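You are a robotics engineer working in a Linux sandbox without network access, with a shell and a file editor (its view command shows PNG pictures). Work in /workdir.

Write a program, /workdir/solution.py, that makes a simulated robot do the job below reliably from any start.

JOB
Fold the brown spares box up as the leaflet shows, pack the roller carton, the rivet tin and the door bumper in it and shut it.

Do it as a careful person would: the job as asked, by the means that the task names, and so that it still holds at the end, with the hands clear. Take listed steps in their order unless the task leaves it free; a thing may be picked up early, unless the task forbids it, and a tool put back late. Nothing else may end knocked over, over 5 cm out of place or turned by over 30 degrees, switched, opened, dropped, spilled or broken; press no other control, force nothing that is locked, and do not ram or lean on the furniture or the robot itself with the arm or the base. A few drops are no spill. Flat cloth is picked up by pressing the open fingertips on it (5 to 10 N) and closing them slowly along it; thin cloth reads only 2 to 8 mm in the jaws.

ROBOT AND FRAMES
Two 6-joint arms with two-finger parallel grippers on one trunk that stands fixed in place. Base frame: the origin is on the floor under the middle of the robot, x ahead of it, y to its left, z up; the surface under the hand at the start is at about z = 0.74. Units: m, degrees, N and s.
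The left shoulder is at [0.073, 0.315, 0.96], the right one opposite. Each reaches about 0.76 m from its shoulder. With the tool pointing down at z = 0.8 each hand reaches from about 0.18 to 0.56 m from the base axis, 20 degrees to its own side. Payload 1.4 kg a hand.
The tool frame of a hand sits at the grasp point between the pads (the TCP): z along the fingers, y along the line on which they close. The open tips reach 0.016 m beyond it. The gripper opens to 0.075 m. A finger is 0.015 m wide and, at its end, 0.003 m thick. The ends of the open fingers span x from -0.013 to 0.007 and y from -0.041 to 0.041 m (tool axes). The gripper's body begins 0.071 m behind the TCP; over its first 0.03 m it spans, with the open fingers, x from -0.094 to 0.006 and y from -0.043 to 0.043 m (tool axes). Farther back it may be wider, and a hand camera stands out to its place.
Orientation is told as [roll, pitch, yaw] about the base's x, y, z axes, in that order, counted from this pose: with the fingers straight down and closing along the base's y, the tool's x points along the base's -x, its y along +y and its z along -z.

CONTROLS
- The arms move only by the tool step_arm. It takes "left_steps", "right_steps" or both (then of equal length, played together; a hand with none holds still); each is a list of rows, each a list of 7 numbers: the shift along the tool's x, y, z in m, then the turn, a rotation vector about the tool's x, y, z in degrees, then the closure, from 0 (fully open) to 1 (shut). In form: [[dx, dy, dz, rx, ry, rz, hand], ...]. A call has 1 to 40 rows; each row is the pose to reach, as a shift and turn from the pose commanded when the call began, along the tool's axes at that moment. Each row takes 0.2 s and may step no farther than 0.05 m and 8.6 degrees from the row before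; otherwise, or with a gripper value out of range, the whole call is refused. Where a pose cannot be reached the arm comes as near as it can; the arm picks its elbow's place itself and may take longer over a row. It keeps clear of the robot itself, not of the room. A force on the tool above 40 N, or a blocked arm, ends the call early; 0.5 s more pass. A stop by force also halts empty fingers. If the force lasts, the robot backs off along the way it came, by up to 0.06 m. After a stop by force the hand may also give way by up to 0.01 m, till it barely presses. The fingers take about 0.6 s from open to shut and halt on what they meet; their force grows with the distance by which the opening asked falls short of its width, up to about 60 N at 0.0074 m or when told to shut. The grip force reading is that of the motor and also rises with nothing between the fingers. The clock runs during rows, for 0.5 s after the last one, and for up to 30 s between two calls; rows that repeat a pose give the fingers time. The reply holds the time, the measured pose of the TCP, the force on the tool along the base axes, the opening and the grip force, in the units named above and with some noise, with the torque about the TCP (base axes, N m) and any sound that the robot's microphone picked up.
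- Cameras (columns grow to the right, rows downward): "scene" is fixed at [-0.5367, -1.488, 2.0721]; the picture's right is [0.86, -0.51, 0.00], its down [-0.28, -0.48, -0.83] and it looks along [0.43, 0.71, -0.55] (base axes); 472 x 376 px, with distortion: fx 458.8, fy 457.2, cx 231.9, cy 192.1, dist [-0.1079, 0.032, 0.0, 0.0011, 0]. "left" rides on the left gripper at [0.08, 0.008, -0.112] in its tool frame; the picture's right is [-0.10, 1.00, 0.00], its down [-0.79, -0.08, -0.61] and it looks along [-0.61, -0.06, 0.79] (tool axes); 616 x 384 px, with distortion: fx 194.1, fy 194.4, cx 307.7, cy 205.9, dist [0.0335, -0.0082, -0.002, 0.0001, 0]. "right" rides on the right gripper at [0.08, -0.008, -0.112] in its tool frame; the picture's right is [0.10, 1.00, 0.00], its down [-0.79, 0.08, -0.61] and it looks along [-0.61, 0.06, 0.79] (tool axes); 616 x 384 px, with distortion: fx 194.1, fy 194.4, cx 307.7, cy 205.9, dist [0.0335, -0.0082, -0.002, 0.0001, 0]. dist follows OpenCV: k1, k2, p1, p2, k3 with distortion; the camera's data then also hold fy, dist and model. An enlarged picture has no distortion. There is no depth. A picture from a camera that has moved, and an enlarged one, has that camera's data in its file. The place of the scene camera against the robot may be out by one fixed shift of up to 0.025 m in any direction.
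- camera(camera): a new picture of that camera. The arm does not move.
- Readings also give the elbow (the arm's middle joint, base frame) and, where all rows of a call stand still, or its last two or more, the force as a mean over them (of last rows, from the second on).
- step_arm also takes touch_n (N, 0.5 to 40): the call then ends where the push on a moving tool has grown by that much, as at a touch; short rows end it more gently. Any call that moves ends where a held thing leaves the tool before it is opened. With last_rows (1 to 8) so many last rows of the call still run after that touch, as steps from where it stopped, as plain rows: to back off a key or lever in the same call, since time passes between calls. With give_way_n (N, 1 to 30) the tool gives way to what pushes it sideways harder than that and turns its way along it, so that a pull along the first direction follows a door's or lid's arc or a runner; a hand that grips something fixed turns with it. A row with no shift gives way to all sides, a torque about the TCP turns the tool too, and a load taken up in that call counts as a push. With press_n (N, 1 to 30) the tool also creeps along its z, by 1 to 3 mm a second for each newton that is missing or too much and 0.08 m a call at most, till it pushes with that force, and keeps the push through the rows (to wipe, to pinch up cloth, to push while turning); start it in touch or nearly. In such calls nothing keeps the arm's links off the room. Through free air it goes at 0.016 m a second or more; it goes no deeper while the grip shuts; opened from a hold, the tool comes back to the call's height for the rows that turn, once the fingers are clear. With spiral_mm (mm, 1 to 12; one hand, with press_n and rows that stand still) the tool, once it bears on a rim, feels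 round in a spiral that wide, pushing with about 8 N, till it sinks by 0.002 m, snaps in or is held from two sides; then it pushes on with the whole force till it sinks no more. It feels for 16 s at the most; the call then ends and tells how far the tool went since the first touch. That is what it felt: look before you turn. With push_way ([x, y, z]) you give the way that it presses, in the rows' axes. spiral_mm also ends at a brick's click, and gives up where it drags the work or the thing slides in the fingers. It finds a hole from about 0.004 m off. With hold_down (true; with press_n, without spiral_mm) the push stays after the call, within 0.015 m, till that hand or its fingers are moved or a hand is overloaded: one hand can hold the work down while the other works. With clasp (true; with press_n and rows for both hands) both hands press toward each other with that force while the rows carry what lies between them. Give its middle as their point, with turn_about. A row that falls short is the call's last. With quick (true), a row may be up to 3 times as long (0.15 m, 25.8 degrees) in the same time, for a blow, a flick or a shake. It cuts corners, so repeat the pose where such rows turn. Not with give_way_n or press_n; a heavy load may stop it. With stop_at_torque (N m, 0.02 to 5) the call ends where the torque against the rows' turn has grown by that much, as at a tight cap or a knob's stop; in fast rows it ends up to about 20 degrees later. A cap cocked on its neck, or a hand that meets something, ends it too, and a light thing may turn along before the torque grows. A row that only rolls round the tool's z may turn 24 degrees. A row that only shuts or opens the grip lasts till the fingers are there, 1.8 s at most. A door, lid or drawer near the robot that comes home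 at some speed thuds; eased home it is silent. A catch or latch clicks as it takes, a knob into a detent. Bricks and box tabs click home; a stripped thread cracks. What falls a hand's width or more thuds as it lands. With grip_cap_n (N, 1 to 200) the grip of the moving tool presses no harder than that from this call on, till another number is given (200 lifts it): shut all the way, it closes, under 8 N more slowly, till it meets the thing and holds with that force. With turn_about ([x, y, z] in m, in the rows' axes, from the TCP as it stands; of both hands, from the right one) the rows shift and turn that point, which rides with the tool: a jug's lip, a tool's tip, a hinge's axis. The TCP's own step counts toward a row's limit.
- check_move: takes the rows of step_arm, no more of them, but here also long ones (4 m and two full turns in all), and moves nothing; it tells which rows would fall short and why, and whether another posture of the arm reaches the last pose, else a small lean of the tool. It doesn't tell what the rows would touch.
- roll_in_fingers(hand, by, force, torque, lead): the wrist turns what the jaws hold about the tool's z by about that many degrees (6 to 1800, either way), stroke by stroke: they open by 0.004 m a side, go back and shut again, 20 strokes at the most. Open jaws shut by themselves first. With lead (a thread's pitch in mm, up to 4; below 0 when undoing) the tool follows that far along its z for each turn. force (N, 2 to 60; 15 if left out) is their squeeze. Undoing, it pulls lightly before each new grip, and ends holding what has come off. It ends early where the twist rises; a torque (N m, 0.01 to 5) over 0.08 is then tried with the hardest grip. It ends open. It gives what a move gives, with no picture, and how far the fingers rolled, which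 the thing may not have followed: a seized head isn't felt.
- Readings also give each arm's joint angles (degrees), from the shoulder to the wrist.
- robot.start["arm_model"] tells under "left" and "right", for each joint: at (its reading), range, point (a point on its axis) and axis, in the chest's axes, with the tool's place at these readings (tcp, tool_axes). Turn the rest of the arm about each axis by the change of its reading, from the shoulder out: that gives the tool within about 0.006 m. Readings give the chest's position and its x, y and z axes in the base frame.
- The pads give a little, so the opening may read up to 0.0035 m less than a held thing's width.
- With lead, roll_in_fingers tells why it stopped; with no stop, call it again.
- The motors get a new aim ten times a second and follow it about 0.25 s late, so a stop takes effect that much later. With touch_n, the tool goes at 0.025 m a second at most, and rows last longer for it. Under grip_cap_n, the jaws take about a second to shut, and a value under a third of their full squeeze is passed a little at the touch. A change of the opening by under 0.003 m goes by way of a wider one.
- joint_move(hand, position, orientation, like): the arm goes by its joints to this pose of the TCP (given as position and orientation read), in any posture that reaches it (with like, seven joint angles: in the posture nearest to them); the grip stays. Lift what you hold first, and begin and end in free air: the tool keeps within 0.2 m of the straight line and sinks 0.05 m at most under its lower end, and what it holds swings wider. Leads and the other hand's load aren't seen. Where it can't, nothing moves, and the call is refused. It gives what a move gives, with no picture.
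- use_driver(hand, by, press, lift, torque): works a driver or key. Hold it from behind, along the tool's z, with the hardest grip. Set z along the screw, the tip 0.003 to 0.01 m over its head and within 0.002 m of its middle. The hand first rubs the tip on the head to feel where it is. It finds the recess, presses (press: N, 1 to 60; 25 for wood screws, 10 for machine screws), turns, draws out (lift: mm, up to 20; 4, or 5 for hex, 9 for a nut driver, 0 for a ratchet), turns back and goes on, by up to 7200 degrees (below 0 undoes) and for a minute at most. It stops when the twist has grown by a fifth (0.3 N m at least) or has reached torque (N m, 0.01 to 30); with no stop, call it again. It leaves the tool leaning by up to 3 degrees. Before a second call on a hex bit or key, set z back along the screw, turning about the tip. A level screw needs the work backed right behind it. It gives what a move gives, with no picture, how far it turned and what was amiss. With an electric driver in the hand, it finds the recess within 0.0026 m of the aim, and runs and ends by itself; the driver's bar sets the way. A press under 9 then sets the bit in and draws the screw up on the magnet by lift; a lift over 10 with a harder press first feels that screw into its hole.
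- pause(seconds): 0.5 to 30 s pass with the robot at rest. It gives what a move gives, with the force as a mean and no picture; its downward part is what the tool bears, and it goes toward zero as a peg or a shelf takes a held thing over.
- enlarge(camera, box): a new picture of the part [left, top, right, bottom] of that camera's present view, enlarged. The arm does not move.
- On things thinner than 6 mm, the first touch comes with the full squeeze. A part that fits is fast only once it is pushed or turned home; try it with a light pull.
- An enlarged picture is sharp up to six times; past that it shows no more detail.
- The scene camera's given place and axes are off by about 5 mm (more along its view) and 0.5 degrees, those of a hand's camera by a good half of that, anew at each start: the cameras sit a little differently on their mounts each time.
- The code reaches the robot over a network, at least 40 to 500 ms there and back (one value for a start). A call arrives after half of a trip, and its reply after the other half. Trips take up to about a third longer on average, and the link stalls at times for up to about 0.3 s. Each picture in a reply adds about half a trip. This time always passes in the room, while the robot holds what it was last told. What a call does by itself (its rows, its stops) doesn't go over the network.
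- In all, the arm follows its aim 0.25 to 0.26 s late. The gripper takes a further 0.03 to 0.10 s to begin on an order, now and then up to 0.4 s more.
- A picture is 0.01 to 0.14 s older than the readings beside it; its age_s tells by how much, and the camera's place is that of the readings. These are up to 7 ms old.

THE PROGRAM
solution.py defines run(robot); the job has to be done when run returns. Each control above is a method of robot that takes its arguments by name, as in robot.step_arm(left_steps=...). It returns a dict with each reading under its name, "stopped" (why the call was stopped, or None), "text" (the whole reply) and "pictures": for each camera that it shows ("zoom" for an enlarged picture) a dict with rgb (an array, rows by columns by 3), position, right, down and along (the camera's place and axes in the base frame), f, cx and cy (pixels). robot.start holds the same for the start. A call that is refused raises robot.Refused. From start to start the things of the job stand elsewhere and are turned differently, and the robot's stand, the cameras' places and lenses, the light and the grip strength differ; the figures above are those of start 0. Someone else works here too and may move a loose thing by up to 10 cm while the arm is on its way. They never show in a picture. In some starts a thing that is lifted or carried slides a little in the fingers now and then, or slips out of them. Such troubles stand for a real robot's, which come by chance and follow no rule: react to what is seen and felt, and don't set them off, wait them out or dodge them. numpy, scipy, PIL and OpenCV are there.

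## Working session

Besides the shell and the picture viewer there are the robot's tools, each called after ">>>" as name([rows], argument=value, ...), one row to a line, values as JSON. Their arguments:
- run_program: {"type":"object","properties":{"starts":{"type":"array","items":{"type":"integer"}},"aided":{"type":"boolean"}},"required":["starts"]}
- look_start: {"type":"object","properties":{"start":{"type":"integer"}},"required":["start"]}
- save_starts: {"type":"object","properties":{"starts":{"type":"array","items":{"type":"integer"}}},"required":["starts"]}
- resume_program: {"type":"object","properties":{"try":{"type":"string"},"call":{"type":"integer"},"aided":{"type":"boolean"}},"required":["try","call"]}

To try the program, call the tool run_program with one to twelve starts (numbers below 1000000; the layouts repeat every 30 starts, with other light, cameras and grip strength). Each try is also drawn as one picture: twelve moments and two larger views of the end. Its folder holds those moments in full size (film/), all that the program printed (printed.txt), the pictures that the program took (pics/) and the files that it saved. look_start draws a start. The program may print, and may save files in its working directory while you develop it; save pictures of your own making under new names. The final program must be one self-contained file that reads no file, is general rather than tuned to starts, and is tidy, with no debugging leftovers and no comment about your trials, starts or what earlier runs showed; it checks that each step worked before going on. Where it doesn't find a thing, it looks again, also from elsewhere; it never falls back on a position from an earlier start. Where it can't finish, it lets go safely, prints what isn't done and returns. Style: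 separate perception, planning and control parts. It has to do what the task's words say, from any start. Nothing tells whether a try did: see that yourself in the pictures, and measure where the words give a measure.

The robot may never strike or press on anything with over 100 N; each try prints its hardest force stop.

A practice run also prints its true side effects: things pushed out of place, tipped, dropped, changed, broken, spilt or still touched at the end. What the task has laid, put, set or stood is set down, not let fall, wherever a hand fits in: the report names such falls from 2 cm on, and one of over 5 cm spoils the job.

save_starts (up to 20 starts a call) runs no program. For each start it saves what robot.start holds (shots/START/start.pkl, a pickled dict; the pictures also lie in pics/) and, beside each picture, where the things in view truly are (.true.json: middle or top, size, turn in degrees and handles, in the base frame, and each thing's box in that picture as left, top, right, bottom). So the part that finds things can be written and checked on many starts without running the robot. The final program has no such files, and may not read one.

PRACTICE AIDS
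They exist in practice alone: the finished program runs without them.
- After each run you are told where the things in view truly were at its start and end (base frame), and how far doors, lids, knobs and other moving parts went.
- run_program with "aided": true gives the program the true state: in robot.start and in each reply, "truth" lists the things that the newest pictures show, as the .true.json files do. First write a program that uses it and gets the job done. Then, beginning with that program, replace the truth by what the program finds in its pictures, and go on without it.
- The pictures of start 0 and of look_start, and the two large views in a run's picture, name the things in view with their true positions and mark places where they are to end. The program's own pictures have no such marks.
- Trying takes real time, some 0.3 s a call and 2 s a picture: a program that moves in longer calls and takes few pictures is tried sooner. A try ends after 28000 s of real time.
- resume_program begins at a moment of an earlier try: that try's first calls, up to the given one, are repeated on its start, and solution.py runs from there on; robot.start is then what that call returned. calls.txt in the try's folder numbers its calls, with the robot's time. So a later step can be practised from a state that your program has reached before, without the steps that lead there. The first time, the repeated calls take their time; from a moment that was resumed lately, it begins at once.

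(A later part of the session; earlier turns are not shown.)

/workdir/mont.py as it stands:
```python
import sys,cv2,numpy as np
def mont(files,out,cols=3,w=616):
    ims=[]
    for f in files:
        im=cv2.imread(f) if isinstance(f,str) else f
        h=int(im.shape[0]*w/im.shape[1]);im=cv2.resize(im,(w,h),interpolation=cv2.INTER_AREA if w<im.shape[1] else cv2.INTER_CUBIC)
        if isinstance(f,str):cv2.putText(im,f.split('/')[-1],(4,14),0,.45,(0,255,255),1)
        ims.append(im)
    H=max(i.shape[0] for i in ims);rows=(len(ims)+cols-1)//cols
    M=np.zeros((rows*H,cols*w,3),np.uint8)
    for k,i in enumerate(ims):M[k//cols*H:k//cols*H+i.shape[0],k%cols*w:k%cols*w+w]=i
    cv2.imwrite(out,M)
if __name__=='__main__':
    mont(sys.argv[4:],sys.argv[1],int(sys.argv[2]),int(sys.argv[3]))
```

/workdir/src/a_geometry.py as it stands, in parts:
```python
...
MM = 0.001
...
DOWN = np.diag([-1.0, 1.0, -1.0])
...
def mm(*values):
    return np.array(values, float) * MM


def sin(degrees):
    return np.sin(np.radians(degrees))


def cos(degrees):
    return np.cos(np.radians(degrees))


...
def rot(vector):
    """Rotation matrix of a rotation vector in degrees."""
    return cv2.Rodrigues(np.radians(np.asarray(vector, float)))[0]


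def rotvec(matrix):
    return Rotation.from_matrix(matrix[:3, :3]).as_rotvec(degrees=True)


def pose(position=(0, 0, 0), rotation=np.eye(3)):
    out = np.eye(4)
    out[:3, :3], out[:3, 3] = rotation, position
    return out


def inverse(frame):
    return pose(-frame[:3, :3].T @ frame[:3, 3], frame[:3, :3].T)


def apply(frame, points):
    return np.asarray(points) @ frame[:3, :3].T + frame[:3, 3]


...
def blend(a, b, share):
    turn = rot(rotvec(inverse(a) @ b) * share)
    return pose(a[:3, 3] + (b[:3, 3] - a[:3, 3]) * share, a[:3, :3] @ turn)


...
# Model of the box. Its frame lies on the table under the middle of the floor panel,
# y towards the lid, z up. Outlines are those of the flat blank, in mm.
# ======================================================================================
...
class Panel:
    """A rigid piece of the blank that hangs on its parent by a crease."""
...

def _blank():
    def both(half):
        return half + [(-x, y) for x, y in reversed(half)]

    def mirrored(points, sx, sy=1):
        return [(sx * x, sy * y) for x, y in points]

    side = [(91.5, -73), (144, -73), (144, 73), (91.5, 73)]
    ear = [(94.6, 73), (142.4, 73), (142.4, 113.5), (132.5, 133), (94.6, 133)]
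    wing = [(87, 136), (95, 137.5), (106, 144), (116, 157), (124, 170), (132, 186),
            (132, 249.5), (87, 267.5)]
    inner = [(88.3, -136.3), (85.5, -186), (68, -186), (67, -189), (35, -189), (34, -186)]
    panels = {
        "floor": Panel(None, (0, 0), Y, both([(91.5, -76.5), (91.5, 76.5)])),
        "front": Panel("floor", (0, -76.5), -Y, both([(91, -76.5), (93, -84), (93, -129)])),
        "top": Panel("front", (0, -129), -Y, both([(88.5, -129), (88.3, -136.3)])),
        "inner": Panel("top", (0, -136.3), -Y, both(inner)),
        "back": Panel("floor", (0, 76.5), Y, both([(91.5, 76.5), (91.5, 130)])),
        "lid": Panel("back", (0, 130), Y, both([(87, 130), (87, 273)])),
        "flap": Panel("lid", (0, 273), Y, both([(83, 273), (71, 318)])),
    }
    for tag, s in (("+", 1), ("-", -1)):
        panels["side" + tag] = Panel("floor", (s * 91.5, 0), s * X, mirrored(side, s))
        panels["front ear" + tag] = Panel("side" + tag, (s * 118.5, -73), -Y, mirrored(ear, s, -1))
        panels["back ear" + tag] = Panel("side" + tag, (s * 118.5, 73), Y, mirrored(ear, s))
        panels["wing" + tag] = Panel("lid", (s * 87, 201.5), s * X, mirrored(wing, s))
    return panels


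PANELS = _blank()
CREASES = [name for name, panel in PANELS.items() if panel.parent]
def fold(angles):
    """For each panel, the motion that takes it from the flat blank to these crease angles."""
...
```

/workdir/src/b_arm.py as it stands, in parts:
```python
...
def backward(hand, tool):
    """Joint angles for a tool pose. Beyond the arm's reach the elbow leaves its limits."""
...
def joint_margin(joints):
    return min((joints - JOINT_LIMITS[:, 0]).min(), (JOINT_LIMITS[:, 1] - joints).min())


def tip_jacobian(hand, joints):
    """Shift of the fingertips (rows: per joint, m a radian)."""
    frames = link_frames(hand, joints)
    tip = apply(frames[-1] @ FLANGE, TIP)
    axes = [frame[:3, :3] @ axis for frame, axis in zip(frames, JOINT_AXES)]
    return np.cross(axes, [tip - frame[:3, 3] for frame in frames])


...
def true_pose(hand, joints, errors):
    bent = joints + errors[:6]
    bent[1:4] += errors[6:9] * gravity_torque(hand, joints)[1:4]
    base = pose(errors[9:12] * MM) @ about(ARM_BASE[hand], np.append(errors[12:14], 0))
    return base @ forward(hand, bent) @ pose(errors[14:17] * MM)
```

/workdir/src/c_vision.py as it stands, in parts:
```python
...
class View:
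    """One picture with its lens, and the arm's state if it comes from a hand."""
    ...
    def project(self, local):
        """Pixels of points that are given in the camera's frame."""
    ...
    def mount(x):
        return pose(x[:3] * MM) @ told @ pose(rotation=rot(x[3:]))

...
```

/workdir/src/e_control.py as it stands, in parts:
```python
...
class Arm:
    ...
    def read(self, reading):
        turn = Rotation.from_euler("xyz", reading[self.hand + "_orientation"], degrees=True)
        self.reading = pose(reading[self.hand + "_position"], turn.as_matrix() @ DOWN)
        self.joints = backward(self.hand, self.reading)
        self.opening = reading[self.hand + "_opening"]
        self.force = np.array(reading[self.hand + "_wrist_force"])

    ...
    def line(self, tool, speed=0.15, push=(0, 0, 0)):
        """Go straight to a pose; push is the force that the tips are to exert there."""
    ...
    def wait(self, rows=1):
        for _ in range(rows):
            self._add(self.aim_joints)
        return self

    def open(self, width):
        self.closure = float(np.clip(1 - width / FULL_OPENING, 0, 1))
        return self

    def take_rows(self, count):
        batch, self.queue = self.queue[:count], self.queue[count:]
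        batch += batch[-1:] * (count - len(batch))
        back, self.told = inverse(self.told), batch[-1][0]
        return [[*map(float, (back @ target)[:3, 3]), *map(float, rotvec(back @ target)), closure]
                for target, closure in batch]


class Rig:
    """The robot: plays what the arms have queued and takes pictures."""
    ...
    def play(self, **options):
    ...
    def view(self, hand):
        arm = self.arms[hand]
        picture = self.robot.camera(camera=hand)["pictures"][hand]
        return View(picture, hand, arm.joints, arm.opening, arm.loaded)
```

View /tmp/m.png

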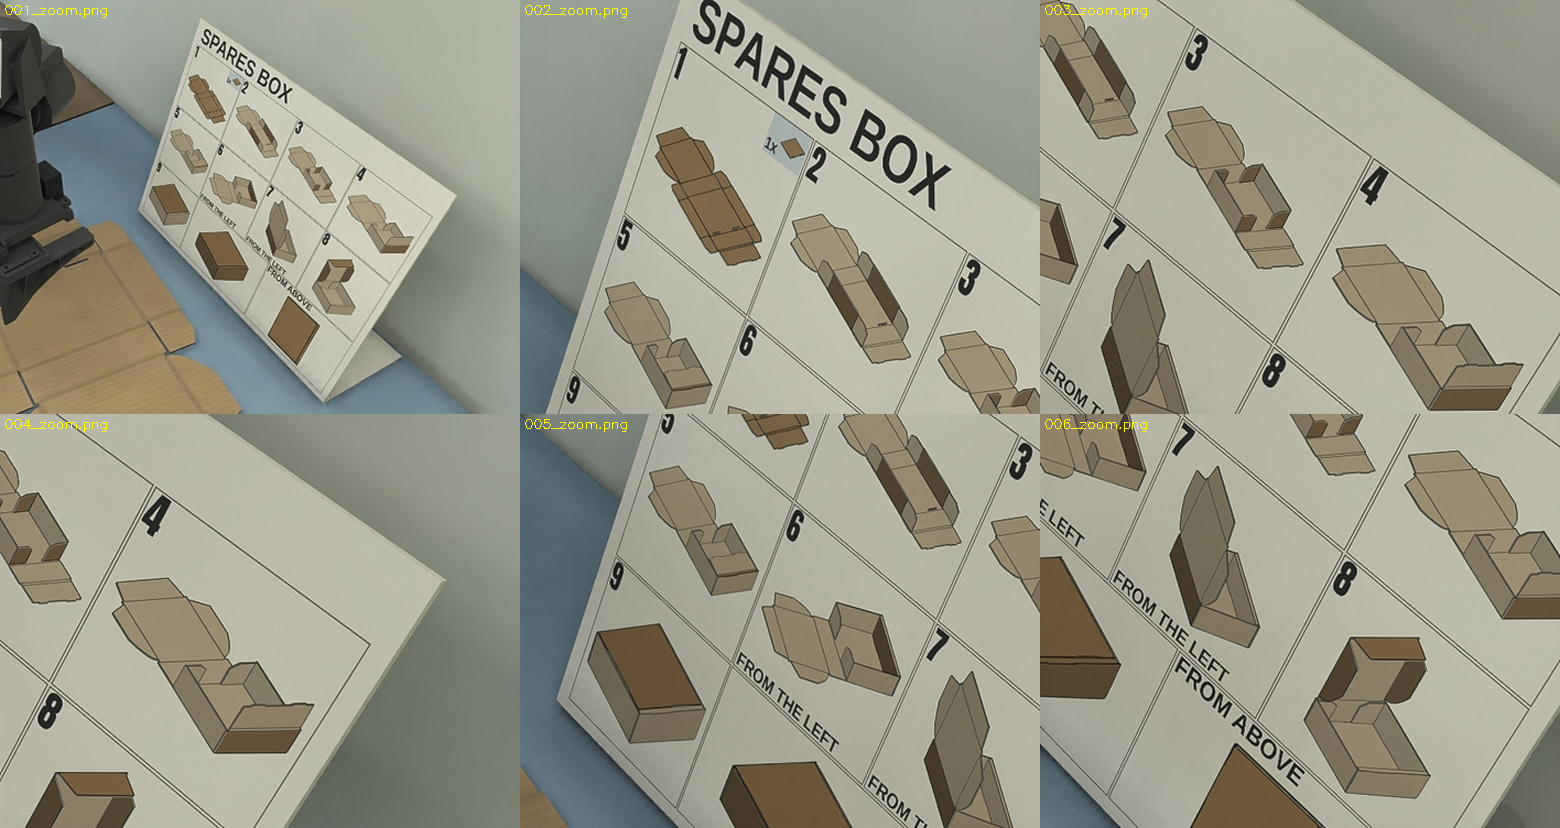

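```bash
cd /workdir && python - <<'E'
import re
s=open('src/a_geometry.py').read()
a=s.index('def _blank():');b=s.index('PANELS = _blank()')
s=s[:a]+'''def _blank():
    def both(half):
        return half + [(-x, y) for x, y in reversed(half)]

    def mirrored(points, sx, sy=1):
        return [(sx * x, sy * y) for x, y in points]

    side = [(91.5, -73), (144, -73), (144, 73), (91.5, 73)]
    ear = [(94.6, 73), (142.4, 73), (142.4, 113.5), (132.5, 133), (94.6, 133)]
    wing = [(87, 136), (95, 137.5), (106, 144), (116, 157), (124, 170), (132, 186),
            (132, 249.5), (87, 267.5)]
    inner = [(88.3, 136.3), (85.5, 186), (68, 186), (67, 189), (35, 189), (34, 186)]
    panels = {
        "floor": Panel(None, (0, 0), Y, both([(91.5, -76.5), (91.5, 76.5)])),
        "front": Panel("floor", (0, 76.5), Y, both([(91, 76.5), (93, 84), (93, 129)])),
        "top": Panel("front", (0, 129), Y, both([(88.5, 129), (88.3, 136.3)])),
        "inner": Panel("top", (0, 136.3), Y, both(inner)),
        "back": Panel("floor", (0, -76.5), -Y, both([(91.5, -76.5), (91.5, -130)])),
        "lid": Panel("back", (0, -130), -Y, both([(87, -130), (87, -273)])),
        "flap": Panel("lid", (0, -273), -Y, both([(83, -273), (71, -318)])),
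    }
    for tag, s in (("+", 1), ("-", -1)):
        panels["side" + tag] = Panel("floor", (s * 91.5, 0), s * X, mirrored(side, s))
        panels["front ear" + tag] = Panel("side" + tag, (s * 118.5, 73), Y, mirrored(ear, s))
        panels["back ear" + tag] = Panel("side" + tag, (s * 118.5, -73), -Y, mirrored(ear, s, -1))
        panels["wing" + tag] = Panel("lid", (s * 87, -201.5), s * X, mirrored(wing, s, -1))
    return panels


'''+s[b:]
s=s.replace('y towards the lid','y towards the front wall')
open('src/a_geometry.py','w').write(s)
E
cat > dev.py <<'E'
"""experiment helpers (aided)"""
import sys,pickle
sys.path[:0]=['/workdir','/workdir/src']
from e_control import *
np.set_printoptions(precision=1,suppress=True,linewidth=170)
TN={'lid flap':'flap','inner wall':'inner','wall top':'top','front wall':'front','back wall':'back','lid':'lid'}
for w,t in(('left','+'),('right','-')):
    TN.update({w+' side':'side'+t,w+' lid wing':'wing'+t,w+' front ear':'front ear'+t,w+' back ear':'back ear'+t})
def true_state(truth,old=None):
    T={t['name'][17:]:t for t in truth if t['name'].startswith('brown')}
    A=dict(old or {});A.update({TN[k]:t['now'] for k,t in T.items() if k in TN});F=fold(A)
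    def known(n):
        p=PANELS[n].parent
        return p=='floor' or (any(TN.get(k)==p for k in T) and known(p))
    a=[apply(F[TN[k]],PANELS[TN[k]].pivot) for k in T if k in TN and known(TN[k])];b=[T[k]['pivot'] for k in T if k in TN and known(TN[k])]
    if '' in T:a.append([0,0,0]);b.append(T['']['centre'])
    if len(a)<2:return None,A
    a=np.array(a)[:,:2]@[1,1j];b=np.array(b)[:,:2]@[1,1j]
    w=((b-b.mean())*np.conj(a-a.mean())).sum();w/=abs(w);c=b.mean()-w*a.mean()
    return pose([c.real,c.imag,.74],rot(Z*np.degrees(np.angle(w)))),A
class W:
    def __init__(s,run):
        s.err,s.mount=pickle.load(open(f'/workdir/runs/{run}/W.pkl','rb'))
    def tool(s,h,j): return true_pose(h,j,s.err[h])
class Spy:
    def __init__(s,robot): s.robot=robot;s.start=robot.start;s.Refused=robot.Refused;s.last=robot.start
    def __getattr__(s,n):
        def f(**k):
            s.last=getattr(s.robot,n)(**k)
            for l in s.last['text'].splitlines():
                if any(w in l for w in('click','thud','heard','sound')):print('  <<',l[:120],'>>')
            return s.last
        return f
def ori(az,lx=0,ly=0):
    "bulge azimuth; hand leans toward +x by lx, (first) toward +y by ly"
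    return rot(Y*lx)@rot(-X*ly)@rot(Z*az)@DOWN
class Lab:
    def __init__(s,robot,run='007_start24'):
        s.robot=Spy(robot);s.w=W(run);s.rig=Rig(s.robot,s.w);s.L,s.R=s.rig.arms['left'],s.rig.arms['right'];s.A={};s.B=s.T=None;s.sync()
    def peek(s):
        B,s.A=true_state(s.robot.last['truth'],s.A)
        if B is not None:s.T=B
    def sync(s): s.peek();s.B=s.T
    def at(s,p,R,tip=TIP): return s.B@pose(mm(*p)-R@tip,R)
    def d(s,*f): return s.B[:3,:3]@np.array(f,float)
    def force(s,a):
        e=backward(a.hand,a.told)-a.joints-a.lead*JOINT_FRICTION
        return s.B[:3,:3].T@np.linalg.lstsq(tip_jacobian(a.hand,a.joints)/JOINT_STIFFNESS[:,None],e)[0]
    def go(s,tag=None,a=None,names=(),tip=TIP,**o):
        s.rig.play(**o);s.peek()
        if tag is None:return
        D=inverse(s.B)@s.T
        print(tag,'tip',(apply(inverse(s.T)@a.tool,tip)*1000).round(1),'f',s.force(a).round(),'op',round(a.opening*1000),[s.A.get(n) for n in names],'box',(D[:2,3]*1000).round(),round(rotvec(D)[2]))
E
python - <<'E'
import sys,pickle
sys.path[:0]=['/workdir']
from exp1 import *
for n in (7,24):
    w=W(pickle.load(open(f'/workdir/shots/{n}/start.pkl','rb')),f'007_start{n}');pickle.dump((w.err,w.mount),open(f'runs/007_start{n}/W.pkl','wb'))
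import dev
st=pickle.load(open('shots/24/start.pkl','rb'));print(dev.true_state(st['truth']));print([t['name'] for t in st['truth']])
E
cat > solution.py <<'E'
import sys
sys.path.insert(0,'/workdir')
from dev import *
def pinch(lab,a,s,az,grip,down,top=70):
    n='side'+'+-'[s<0];inner=76
    def P(ang,w=None,z=0):
        e=np.array([91.5+52.5*cos(ang)-inner,52.5*sin(ang)-2.8]);t=np.degrees(np.arctan2(e[1],e[0]));w=w or np.hypot(*e)
        return lab.at((s*(inner+w/2*cos(t)),0,2.8+w/2*sin(t)+z),ori(az,-s*t))
    a.open(.075).line(P(0,75,30)).line(P(0,75,0),.03).line(P(0,75,0),.03,(0,0,-4));lab.go('down',a,[n])
    a.open(0).line(P(0),.03,(0,0,-down)).wait(4);lab.go('grip',a,[n],grip_cap_n=grip)
    for ang in range(15,top+1,15):
        a.line(P(ang-7),.05,(0,0,-down)).line(P(ang),.05,(0,0,-down));lab.go(ang,a,[n])
    a.open(.075).wait(3).line(P(ang,None,5),.05).line(P(ang,None,50));lab.go('rel',a,[n],grip_cap_n=200)
    lab.sync()
def over(lab,a,s,az,angs):
    n='side'+'+-'[s<0]
    def Q(ang,w=3,r=8):
        o=(w-3)/2
        return lab.at((s*(91.5+r*cos(ang)+o*sin(ang)),0,1.4+r*sin(ang)),ori(az,s*(90-ang)))
    a.line(Q(90,70,80)).line(Q(90,70,30)).line(Q(90,70,4),.04);lab.go('straddle',a,[n])
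    for w in range(63,2,-10):a.open(w*MM).line(Q(90,w,4))
    a.open(0).wait(2);lab.go('closed',a,[n],grip_cap_n=30)
    for t in angs:
        a.open(0).wait(2).line(Q(t,3,8),.05,(0,0,-2)).wait(1);lab.go(t,a,[n])
        a.line(Q(90,3,8)).open(.07).line(Q(90,50,8)).wait(3);lab.go('  rel',a,[n])
        for w in range(43,2,-10):a.open(w*MM).line(Q(90,w,6))
    a.open(.05).wait(3).line(Q(90,3,100));lab.go('up',a,[n]);lab.sync()
def run(robot):
    lab=Lab(robot);L,R=lab.L,lab.R
    R.line(lab.at((-20,-280,120),ori(90,0,-10)));lab.go();lab.rig.view('right')
    for s,g in((1,12),(-1,8)):
        try:
            pinch(lab,L,s,-90,g,18,75);lab.rig.view('right')
            if lab.A['side'+'+-'[s<0]]>35:over(lab,L,s,-90,[100,115,130] if s>0 else [125]);lab.rig.view('right')
        except Trouble as e:
            print(e);L.open(.075).wait(3).line(pose([0,0,.07])@L.tool);lab.go();lab.sync()
E
```

```text
Traceback (most recent call last):
  File "<stdin>", line 7, in <module>
KeyError: 'truth'
```

>>> run_program(starts=[24], aided=true)

```text
start 24: the program ran to its end; ended at 21 s after 8 calls; force stops 0; side effects: none; picture: runs/016_start24/film.png
truly, at the start (base frame, m): brown spares box middle [0.443, 0.001, 0.741], turned -176.0 degrees; roller carton middle [0.434, 0.289, 0.751], turned -118.0 degrees; brown spares box inside top [0.443, 0.0, 0.743], turned -176.0 degrees; rivet tin middle [0.554, 0.323, 0.75], turned -109.0 degrees; door bumper middle [0.408, -0.417, 0.75], turned 85.0 degrees; brown spares box right front ear middle [0.319, 0.096, 0.741], turned to -0.0 degrees (shut 90.0, open 0.0); brown spares box wall top middle [0.435, 0.134, 0.741], turned to -0.0 degrees (shut 90.0, open 0.0); brown spares box inner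 wall middle [0.433, 0.164, 0.741], turned to -0.0 degrees (shut 90.0, open 0.0); brown spares box front wall middle [0.437, 0.104, 0.741], turned to -0.0 degrees (shut 90.0, open 0.0); brown spares box right side middle [0.325, -0.006, 0.741], turned to 0.0 degrees (shut 90.0, open 0.0); brown spares box right back ear middle [0.332, -0.109, 0.741], turned to 0.0 degrees (shut 90.0, open 0.0); brown spares box right lid wing middle [0.35, -0.21, 0.741], turned to 0.0 degrees (shut 90.0, open 0.0); brown spares box back wall middle [0.45, -0.102, 0.741], turned to -0.0 degrees (shut 90.0, open 0.0); brown spares box left front ear middle [0.554, 0.111, 0.741], turned to -0.0 degrees (shut 90.0, open 0.0); brown spares box lid middle [0.457, -0.2, 0.741], turned to 0.0 degrees (shut 90.0, open 0.0); brown spares box left side middle [0.561, 0.009, 0.741], turned to 0.0 degrees (shut 90.0, open 0.0)
truly, at the end (base frame, m): brown spares box middle [0.44, 0.001, 0.742], turned -176.0 degrees; roller carton middle [0.434, 0.289, 0.751], turned -118.0 degrees; brown spares box inside top [0.441, 0.0, 0.743], turned -176.0 degrees; door bumper middle [0.408, -0.417, 0.75], turned 85.0 degrees; brown spares box right side middle [0.323, -0.006, 0.745], turned to 7.2 degrees (shut 90.0, open 0.0); brown spares box right front ear middle [0.316, 0.096, 0.745], turned to 0.0 degrees (shut 90.0, open 0.0); brown spares box lid flap middle [0.46, -0.293, 0.741], turned to -0.0 degrees (shut 90.0, open 0.0); brown spares box right back ear middle [0.33, -0.109, 0.745], turned to 0.1 degrees (shut 90.0, open 0.0); brown spares box lid middle [0.454, -0.199, 0.741], turned to 0.0 degrees (shut 90.0, open 0.0); brown spares box front wall middle [0.434, 0.104, 0.742], turned to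 0.0 degrees (shut 90.0, open 0.0); brown spares box back wall middle [0.447, -0.102, 0.742], turned to -0.0 degrees (shut 90.0, open 0.0); brown spares box right lid wing middle [0.347, -0.21, 0.742], turned to 0.0 degrees (shut 90.0, open 0.0); brown spares box wall top middle [0.432, 0.134, 0.742], turned to -0.0 degrees (shut 90.0, open 0.0); brown spares box left lid wing middle [0.561, -0.196, 0.741], turned to -0.0 degrees (shut 90.0, open 0.0); brown spares box inner wall middle [0.43, 0.164, 0.742], turned to -0.0 degrees (shut 90.0, open 0.0); brown spares box left side middle [0.558, 0.009, 0.742], turned to -0.0 degrees (shut 90.0, open 0.0)
truly, parts that move: brown spares box right front ear turns from 90 (shut) to 0 (open) degrees: -0 at the start, -0 to -0 on the way, 0 at the end; brown spares box wall top turns from 90 (shut) to 0 (open) degrees: -0 at the start, -0 to -0 on the way, -0 at the end; brown spares box inner wall turns from 90 (shut) to 0 (open) degrees: -0 at the start, -0 to -0 on the way, -0 at the end; brown spares box front wall turns from 90 (shut) to 0 (open) degrees: -0 at the start, -0 to -0 on the way, 0 at the end; brown spares box right side turns from 90 (shut) to 0 (open) degrees: 0 at the start, 0 to 13.3 on the way, 7.2 at the end; brown spares box right back ear turns from 90 (shut) to 0 (open) degrees: 0 at the start, 0 to 0.1 on the way, 0.1 at the end; brown spares box right lid wing turns from 90 (shut) to 0 (open) degrees: 0 at the start, 0 to 0 on the way, 0 at the end; brown spares box back wall turns from 90 (shut) to 0 (open) degrees: -0 at the start, -0 to 0.1 on the way, -0 at the end
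the left arm cannot reach that far
down tip [-115.6    0.9   -0.4] f [ 0. -0. -3.] op 75 [0.0] box [ 0. -0.] 0
grip tip [-111.4    2.1   -2.1] f [  0.   0. -17.] op 66 [0.1] box [-3.  0.] 0
15 tip [-109.4    2.1    3.6] f [ -0.  -1. -17.] op 65 [13.3] box [-3.  0.] 0
30 tip [-102.7    1.3    7.7] f [ -0.  -0. -16.] op 48 [7.2] box [-3. -1.] 0
the left arm cannot reach that far
```

```bash
cd /workdir && cat > solution.py <<'E'
import sys
sys.path.insert(0,'/workdir')
from dev import *
def run(robot):
    lab=Lab(robot);L,R=lab.L,lab.R;out=[]
    # the right hand looks at the left one
    for az,op in((-90,0),(0,0),(0,.075),(-160,.075)):
        L.open(op).line(pose([.36,.14,.80],ori(az)))
        R.line(pose([.36,-.10,.95],rot(Z*90)@rot(Y*-52)@DOWN));lab.go()
        v=lab.rig.view('right');out.append((v,L.tool,R.tool@lab.w.mount['right'],L.joints,L.opening))
    pickle.dump(out,open('V.pkl','wb'))
    L.open(0).line(pose([.36,.2,.85],ori(-90)));R.open(0).line(pose([.36,-.2,.85],ori(90)));lab.go()
    L.line(pose([.36,.05,.85],ori(-90)),.025);R.line(pose([.36,-.05,.85],ori(90)),.025)
    r=robot.check_move(left_steps=L.take_rows(30),right_steps=R.take_rows(30));print({k:v for k,v in r.items() if k!='truth'})
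E
```

```text
(no output)
```

>>> run_program(starts=[24], aided=true)

```text
start 24: the program crashed; ended at 11 s after 6 calls; force stops 0; side effects: none; picture: runs/017_start24/film.png
truly, at the start (base frame, m): brown spares box middle [0.443, 0.001, 0.741], turned -176.0 degrees; roller carton middle [0.434, 0.289, 0.751], turned -118.0 degrees; brown spares box inside top [0.443, 0.0, 0.743], turned -176.0 degrees; rivet tin middle [0.554, 0.323, 0.75], turned -109.0 degrees; door bumper middle [0.408, -0.417, 0.75], turned 85.0 degrees; brown spares box right front ear middle [0.319, 0.096, 0.741], turned to -0.0 degrees (shut 90.0, open 0.0); brown spares box wall top middle [0.435, 0.134, 0.741], turned to -0.0 degrees (shut 90.0, open 0.0); brown spares box inner wall middle [0.433, 0.164, 0.741], turned to -0.0 degrees (shut 90.0, open 0.0); brown spares box front wall middle [0.437, 0.104, 0.741], turned to -0.0 degrees (shut 90.0, open 0.0); brown spares box right side middle [0.325, -0.006, 0.741], turned to 0.0 degrees (shut 90.0, open 0.0); brown spares box right back ear middle [0.332, -0.109, 0.741], turned to 0.0 degrees (shut 90.0, open 0.0); brown spares box right lid wing middle [0.35, -0.21, 0.741], turned to 0.0 degrees (shut 90.0, open 0.0); brown spares box back wall middle [0.45, -0.102, 0.741], turned to -0.0 degrees (shut 90.0, open 0.0); brown spares box left front ear middle [0.554, 0.111, 0.741], turned to -0.0 degrees (shut 90.0, open 0.0); brown spares box lid middle [0.457, -0.2, 0.741], turned to 0.0 degrees (shut 90.0, open 0.0); brown spares box left side middle [0.561, 0.009, 0.741], turned to 0.0 degrees (shut 90.0, open 0.0)
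truly, at the end (base frame, m): brown spares box middle [0.443, 0.001, 0.741], turned -176.0 degrees; roller carton middle [0.434, 0.289, 0.751], turned -118.0 degrees; brown spares box inside top [0.443, 0.0, 0.743], turned -176.0 degrees; rivet tin middle [0.554, 0.323, 0.75], turned -109.0 degrees; door bumper middle [0.408, -0.417, 0.75], turned 85.0 degrees; brown spares box right front ear middle [0.319, 0.096, 0.741], turned to -0.0 degrees (shut 90.0, open 0.0); brown spares box wall top middle [0.435, 0.134, 0.741], turned to -0.0 degrees (shut 90.0, open 0.0); brown spares box inner wall middle [0.433, 0.164, 0.741], turned to -0.0 degrees (shut 90.0, open 0.0); brown spares box front wall middle [0.437, 0.104, 0.741], turned to -0.0 degrees (shut 90.0, open 0.0); brown spares box right side middle [0.325, -0.006, 0.741], turned to 0.0 degrees (shut 90.0, open 0.0); brown spares box left front ear middle [0.554, 0.111, 0.741], turned to -0.0 degrees (shut 90.0, open 0.0); brown spares box right back ear middle [0.332, -0.109, 0.741], turned to 0.0 degrees (shut 90.0, open 0.0); brown spares box back wall middle [0.45, -0.102, 0.741], turned to -0.0 degrees (shut 90.0, open 0.0); brown spares box right lid wing middle [0.35, -0.21, 0.741], turned to 0.0 degrees (shut 90.0, open 0.0); brown spares box lid middle [0.457, -0.2, 0.741], turned to 0.0 degrees (shut 90.0, open 0.0); brown spares box left side middle [0.561, 0.009, 0.741], turned to 0.0 degrees (shut 90.0, open 0.0)
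truly, parts that move: brown spares box right front ear turns from 90 (shut) to 0 (open) degrees: -0 at the start, -0 to -0 on the way, -0 at the end; brown spares box wall top turns from 90 (shut) to 0 (open) degrees: -0 at the start, -0 to -0 on the way, -0 at the end; brown spares box inner wall turns from 90 (shut) to 0 (open) degrees: -0 at the start, -0 to -0 on the way, -0 at the end; brown spares box front wall turns from 90 (shut) to 0 (open) degrees: -0 at the start, -0 to -0 on the way, -0 at the end; brown spares box right side turns from 90 (shut) to 0 (open) degrees: 0 at the start, 0 to 0 on the way, 0 at the end; brown spares box right back ear turns from 90 (shut) to 0 (open) degrees: 0 at the start, 0 to 0 on the way, 0 at the end; brown spares box right lid wing turns from 90 (shut) to 0 (open) degrees: 0 at the start, 0 to 0 on the way, 0 at the end; brown spares box back wall turns from 90 (shut) to 0 (open) degrees: -0 at the start, -0 to -0 on the way, -0 at the end
Traceback (most recent call last):
  File "solution.py", line 8, in run
    L.open(op).line(pose([.36,.14,.80],ori(az)))
    ~~~~~~~~~~~~~~~^^^^^^^^^^^^^^^^^^^^^^^^^^^^^
  File "/workdir/src/e_control.py", line 76, in line
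    self._add(self.solve(blend(start, tool, (i + 1) / count)))
    ~~~~~~~~~^^^^^^^^^^^^^^^^^^^^^^^^^^^^^^^^^^^^^^^^^^^^^^^^^
  File "/workdir/src/e_control.py", line 53, in _add
    raise Trouble(f"the {self.hand} arm cannot reach that far")
e_control.Trouble: the left arm cannot reach that far
```

```bash
cd /workdir && python mont.py /tmp/m.png 2 800 $(ls runs/017_start24/pics/*_right.png | tail -4)
```

```text
(no output)
```

View /tmp/m.png

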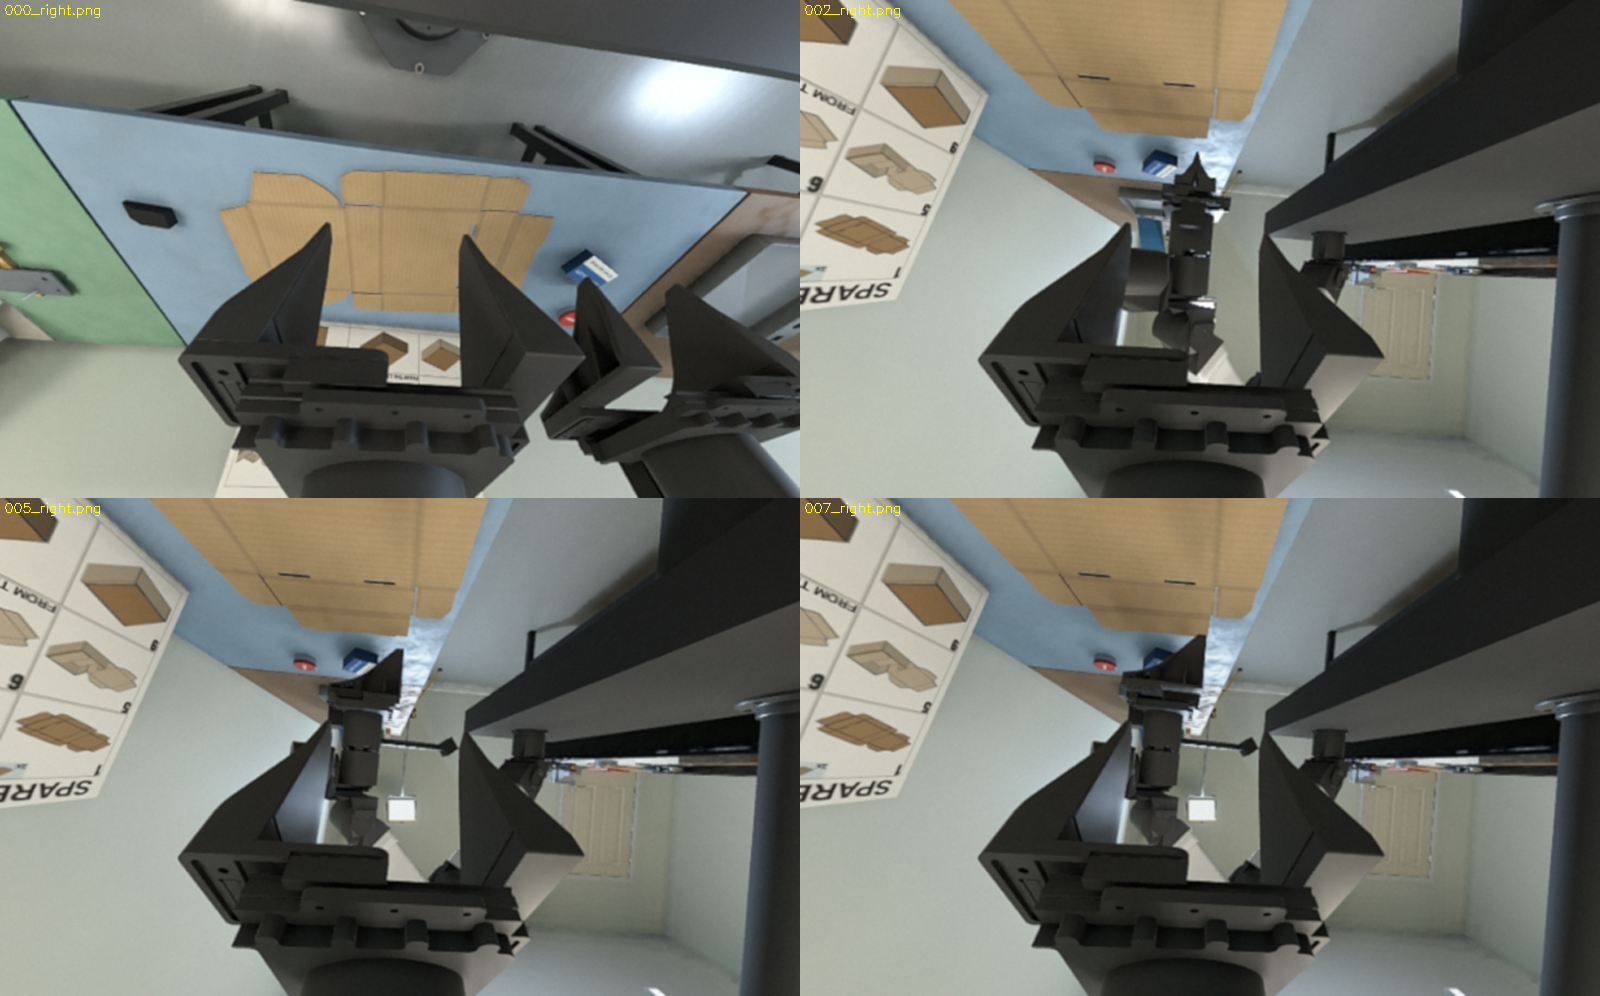

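```bash
cd /workdir && cat > solution.py <<'E'
import sys
sys.path.insert(0,'/workdir')
from dev import *
def run(robot):
    lab=Lab(robot);L,R=lab.L,lab.R;out=[]
    for az,op in((-90,0),(-90,.075),(0,0)):
        L.open(op).line(pose([.36 if az else .33,.16,.78],ori(az))).wait(3)
        R.line(pose([.36,-.12,.92],rot(Z*90)@rot(Y*-66)@DOWN));lab.go()
        v=View(robot.enlarge(camera='right',box=[228,50,388,210])['pictures']['zoom']);v0=lab.rig.view('right')
        out.append((v,L.tool,R.tool@lab.w.mount['right']@inverse(v0.told)@v.told,L.joints,L.opening))
    pickle.dump(out,open('V.pkl','wb'))
    L.open(0).line(pose([.38,.2,.85],ori(-45)));R.open(0).line(pose([.38,-.2,.85],ori(45)));lab.go()
    rng=np.random.default_rng(0);out=[]
    def rows(a,T):
        P=[blend(a.told,T,s) for s in np.linspace(.35,1,40)]
        if min(joint_margin(backward(a.hand,p)) for p in P[::3])<3:return None
        return P,[[*map(float,(inverse(a.told)@p)[:3,3]),*map(float,rotvec(inverse(a.told)@p)),1.] for p in P]
    while len(out)<160:
        c=np.array([rng.uniform(.3,.46),rng.uniform(-.05,.05),.78]);k=len(out)
        if k<120:
            a=rows(L,pose(c+rng.uniform(-1,1,3)*[.05,.02,.02],ori(rng.uniform(-160,70),rng.uniform(-35,10),rng.uniform(-5,40))))
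            b=rows(R,pose(c+rng.uniform(-1,1,3)*[.05,.02,.02],ori(rng.uniform(-70,160),rng.uniform(-35,10),-rng.uniform(-5,40))))
            if a and b:
                r=robot.check_move(left_steps=a[1],right_steps=b[1]);out.append((a[0],b[0],r['text']))
        else:
            a=rows(L,pose([.17,rng.uniform(-.1,.1),rng.uniform(.755,.8)],ori(rng.uniform(-160,20),rng.uniform(-20,10),rng.uniform(-5,40))))
            if a:
                r=robot.check_move(left_steps=a[1]);out.append((a[0],None,r['text']))
    pickle.dump(out,open('C.pkl','wb'))
    print(r.keys(),out[0][2][:600],out[-1][2][:600])
E
```

```text
(no output)
```

>>> run_program(starts=[24], aided=true)

```text
start 24: the program ran to its end; ended at 64 s after 170 calls; force stops 0; side effects: none; picture: runs/018_start24/film.png
truly, at the start (base frame, m): brown spares box middle [0.443, 0.001, 0.741], turned -176.0 degrees; roller carton middle [0.434, 0.289, 0.751], turned -118.0 degrees; brown spares box inside top [0.443, 0.0, 0.743], turned -176.0 degrees; rivet tin middle [0.554, 0.323, 0.75], turned -109.0 degrees; door bumper middle [0.408, -0.417, 0.75], turned 85.0 degrees; brown spares box right front ear middle [0.319, 0.096, 0.741], turned to -0.0 degrees (shut 90.0, open 0.0); brown spares box wall top middle [0.435, 0.134, 0.741], turned to -0.0 degrees (shut 90.0, open 0.0); brown spares box inner wall middle [0.433, 0.164, 0.741], turned to -0.0 degrees (shut 90.0, open 0.0); brown spares box front wall middle [0.437, 0.104, 0.741], turned to -0.0 degrees (shut 90.0, open 0.0); brown spares box right side middle [0.325, -0.006, 0.741], turned to 0.0 degrees (shut 90.0, open 0.0); brown spares box right back ear middle [0.332, -0.109, 0.741], turned to 0.0 degrees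 (shut 90.0, open 0.0); brown spares box right lid wing middle [0.35, -0.21, 0.741], turned to 0.0 degrees (shut 90.0, open 0.0); brown spares box back wall middle [0.45, -0.102, 0.741], turned to -0.0 degrees (shut 90.0, open 0.0); brown spares box left front ear middle [0.554, 0.111, 0.741], turned to -0.0 degrees (shut 90.0, open 0.0); brown spares box lid middle [0.457, -0.2, 0.741], turned to 0.0 degrees (shut 90.0, open 0.0); brown spares box left side middle [0.561, 0.009, 0.741], turned to 0.0 degrees (shut 90.0, open 0.0)
truly, at the end (base frame, m): brown spares box middle [0.443, 0.001, 0.741], turned -176.0 degrees; roller carton middle [0.434, 0.289, 0.751], turned -118.0 degrees; rivet tin middle [0.554, 0.323, 0.75], turned -109.0 degrees; door bumper middle [0.408, -0.417, 0.75], turned 85.0 degrees; brown spares box right lid wing middle [0.35, -0.21, 0.741], turned to 0.0 degrees (shut 90.0, open 0.0); brown spares box inner wall middle [0.433, 0.164, 0.741], turned to -0.0 degrees (shut 90.0, open 0.0); brown spares box lid middle [0.457, -0.2, 0.741], turned to 0.0 degrees (shut 90.0, open 0.0); brown spares box wall top middle [0.435, 0.134, 0.741], turned to -0.0 degrees (shut 90.0, open 0.0); brown spares box right back ear middle [0.332, -0.109, 0.741], turned to 0.0 degrees (shut 90.0, open 0.0); brown spares box front wall middle [0.437, 0.104, 0.741], turned to -0.0 degrees (shut 90.0, open 0.0); brown spares box back wall middle [0.45, -0.102, 0.741], turned to -0.0 degrees (shut 90.0, open 0.0); brown spares box lid flap middle [0.463, -0.293, 0.741], turned to 0.0 degrees (shut 90.0, open 0.0); brown spares box right front ear middle [0.319, 0.096, 0.741], turned to -0.0 degrees (shut 90.0, open 0.0); brown spares box left lid wing middle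 [0.564, -0.196, 0.741], turned to 0.0 degrees (shut 90.0, open 0.0); brown spares box left front ear middle [0.554, 0.111, 0.741], turned to -0.0 degrees (shut 90.0, open 0.0); brown spares box right side middle [0.325, -0.006, 0.741], turned to 0.0 degrees (shut 90.0, open 0.0)
truly, parts that move: brown spares box right front ear turns from 90 (shut) to 0 (open) degrees: -0 at the start, -0 to -0 on the way, -0 at the end; brown spares box wall top turns from 90 (shut) to 0 (open) degrees: -0 at the start, -0 to -0 on the way, -0 at the end; brown spares box inner wall turns from 90 (shut) to 0 (open) degrees: -0 at the start, -0 to -0 on the way, -0 at the end; brown spares box front wall turns from 90 (shut) to 0 (open) degrees: -0 at the start, -0 to -0 on the way, -0 at the end; brown spares box right side turns from 90 (shut) to 0 (open) degrees: 0 at the start, 0 to 0 on the way, 0 at the end; brown spares box right back ear turns from 90 (shut) to 0 (open) degrees: 0 at the start, 0 to 0 on the way, 0 at the end; brown spares box right lid wing turns from 90 (shut) to 0 (open) degrees: 0 at the start, 0 to 0 on the way, 0 at the end; brown spares box back wall turns from 90 (shut) to 0 (open) degrees: -0 at the start, -0 to -0 on the way, -0 at the end
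dict_keys(['stopped', 'text', 'left hand would fall short', 'truth', 'pictures']) every row is in reach left hand would fall short: row 27, 28, 29, 30, 31, 32, 33, 34, 35, 36, 37, 38, 39, 40 (row 27: the arm would meet the robot's body; short by 0.004 m and 1.0 degrees; no clear posture reaches the last pose from here)
```

```bash
cd /workdir && cat > /tmp/a.py <<'E'
import sys;sys.path.insert(0,'/workdir')
from dev import *
from mont import mont
import re,collections
C=pickle.load(open('runs/018_start24/C.pkl','rb'))
print(collections.Counter(re.sub(r'[\d., ]+',' ',c[2])[:130] for c in C))
ims=[]
for v,T,cam,j,op in pickle.load(open('runs/018_start24/V.pkl','rb')):
    im=np.clip((v.rgb/255)**.6*255,0,255).astype('u1')[...,::-1].copy();P=lambda p:tuple(v.project(apply(inverse(cam)@T,mm(*p))).round().astype(int).tolist())
    side=len(ims)==2
    for z in range(20,-281,-20):
        for a in range(-120,121,20):
            cv2.circle(im,P((a,0,z) if side else (-44,a,z)),2 if a%100==0 and z%100==0 else 1,(0,0,255) if a==0 or z==0 else (0,255,255),-1)
    ims.append(im[::-1,::-1].copy())
mont(ims,'/tmp/m.png',3,560)
E
python /tmp/a.py
```

```text
Counter({'every row is in reach': 88, "left hand would fall short: row (row : the arm would meet the robot's body; short by m and degrees; no clear posture reaches the l": 41, 'left hand would fall short: row (row : the arm would meet the other arm; short by m and degrees; another posture of the arm reache': 17, 'right hand would fall short: row (row : the arm would meet the other arm; short by m and degrees; another posture of the arm reach': 12, 'left hand would fall short: row (row : the arm would meet the other arm; short by m and degrees; no clear posture reaches the last': 1, "right hand would fall short: row (row : the arm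 would meet the robot's body; short by m and degrees; no clear posture reaches the ": 1})
```

View /tmp/m.png

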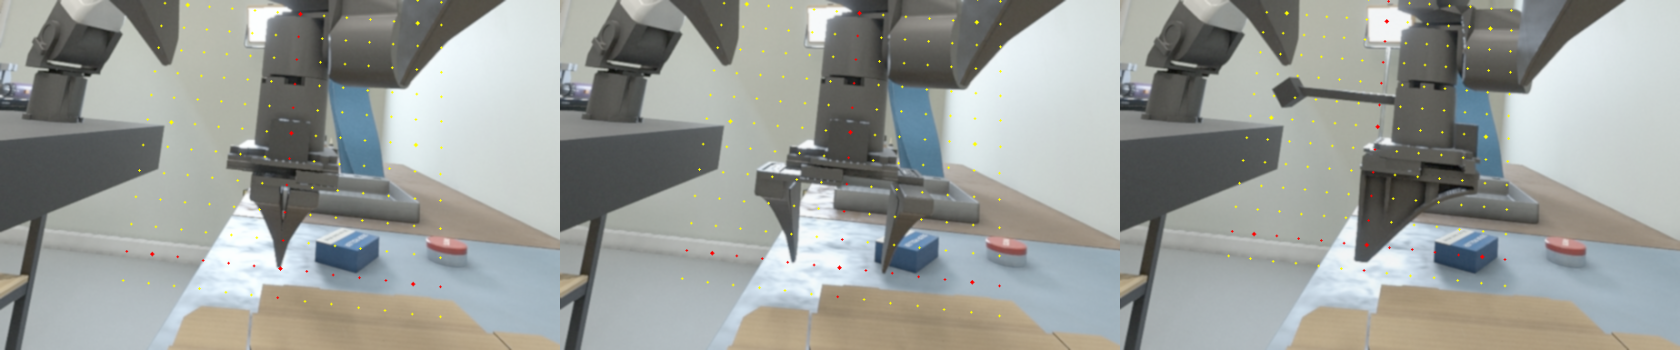

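```bash
cd /workdir && cat > /tmp/a.py <<'E'
import sys;sys.path.insert(0,'/workdir')
from dev import *
from mont import mont
ims=[]
for v,T,cam,j,op in pickle.load(open('runs/018_start24/V.pkl','rb')):
    im=np.clip((v.rgb/255)**.6*255,0,255).astype('u1')[...,::-1].copy()
    c=v.project(apply(inverse(cam)@T,mm(-30,0,-40))).astype(int);h=im.shape[1]//8;S=560/(2*h)
    im=cv2.resize(im[c[1]-h:c[1]+h,c[0]-h:c[0]+h],(560,560),interpolation=cv2.INTER_CUBIC)
    P=lambda p:tuple(((v.project(apply(inverse(cam)@T,mm(*p)))-c+h+.5)*S).round().astype(int).tolist())
    side=len(ims)==2
    for z in range(20,-121,-10):
        for a in range(-120,121,10):
            cv2.circle(im,P((a,0,z) if side else (0,a,z)),2 if a%50==0 and z%50==0 else 1,(0,0,255) if a==0 or z==0 else (0,255,255),-1)
    ims.append(im[::-1,::-1].copy())
mont(ims,'/tmp/m.png',3,560)
E
python /tmp/a.py
```

```text
(no output)
```

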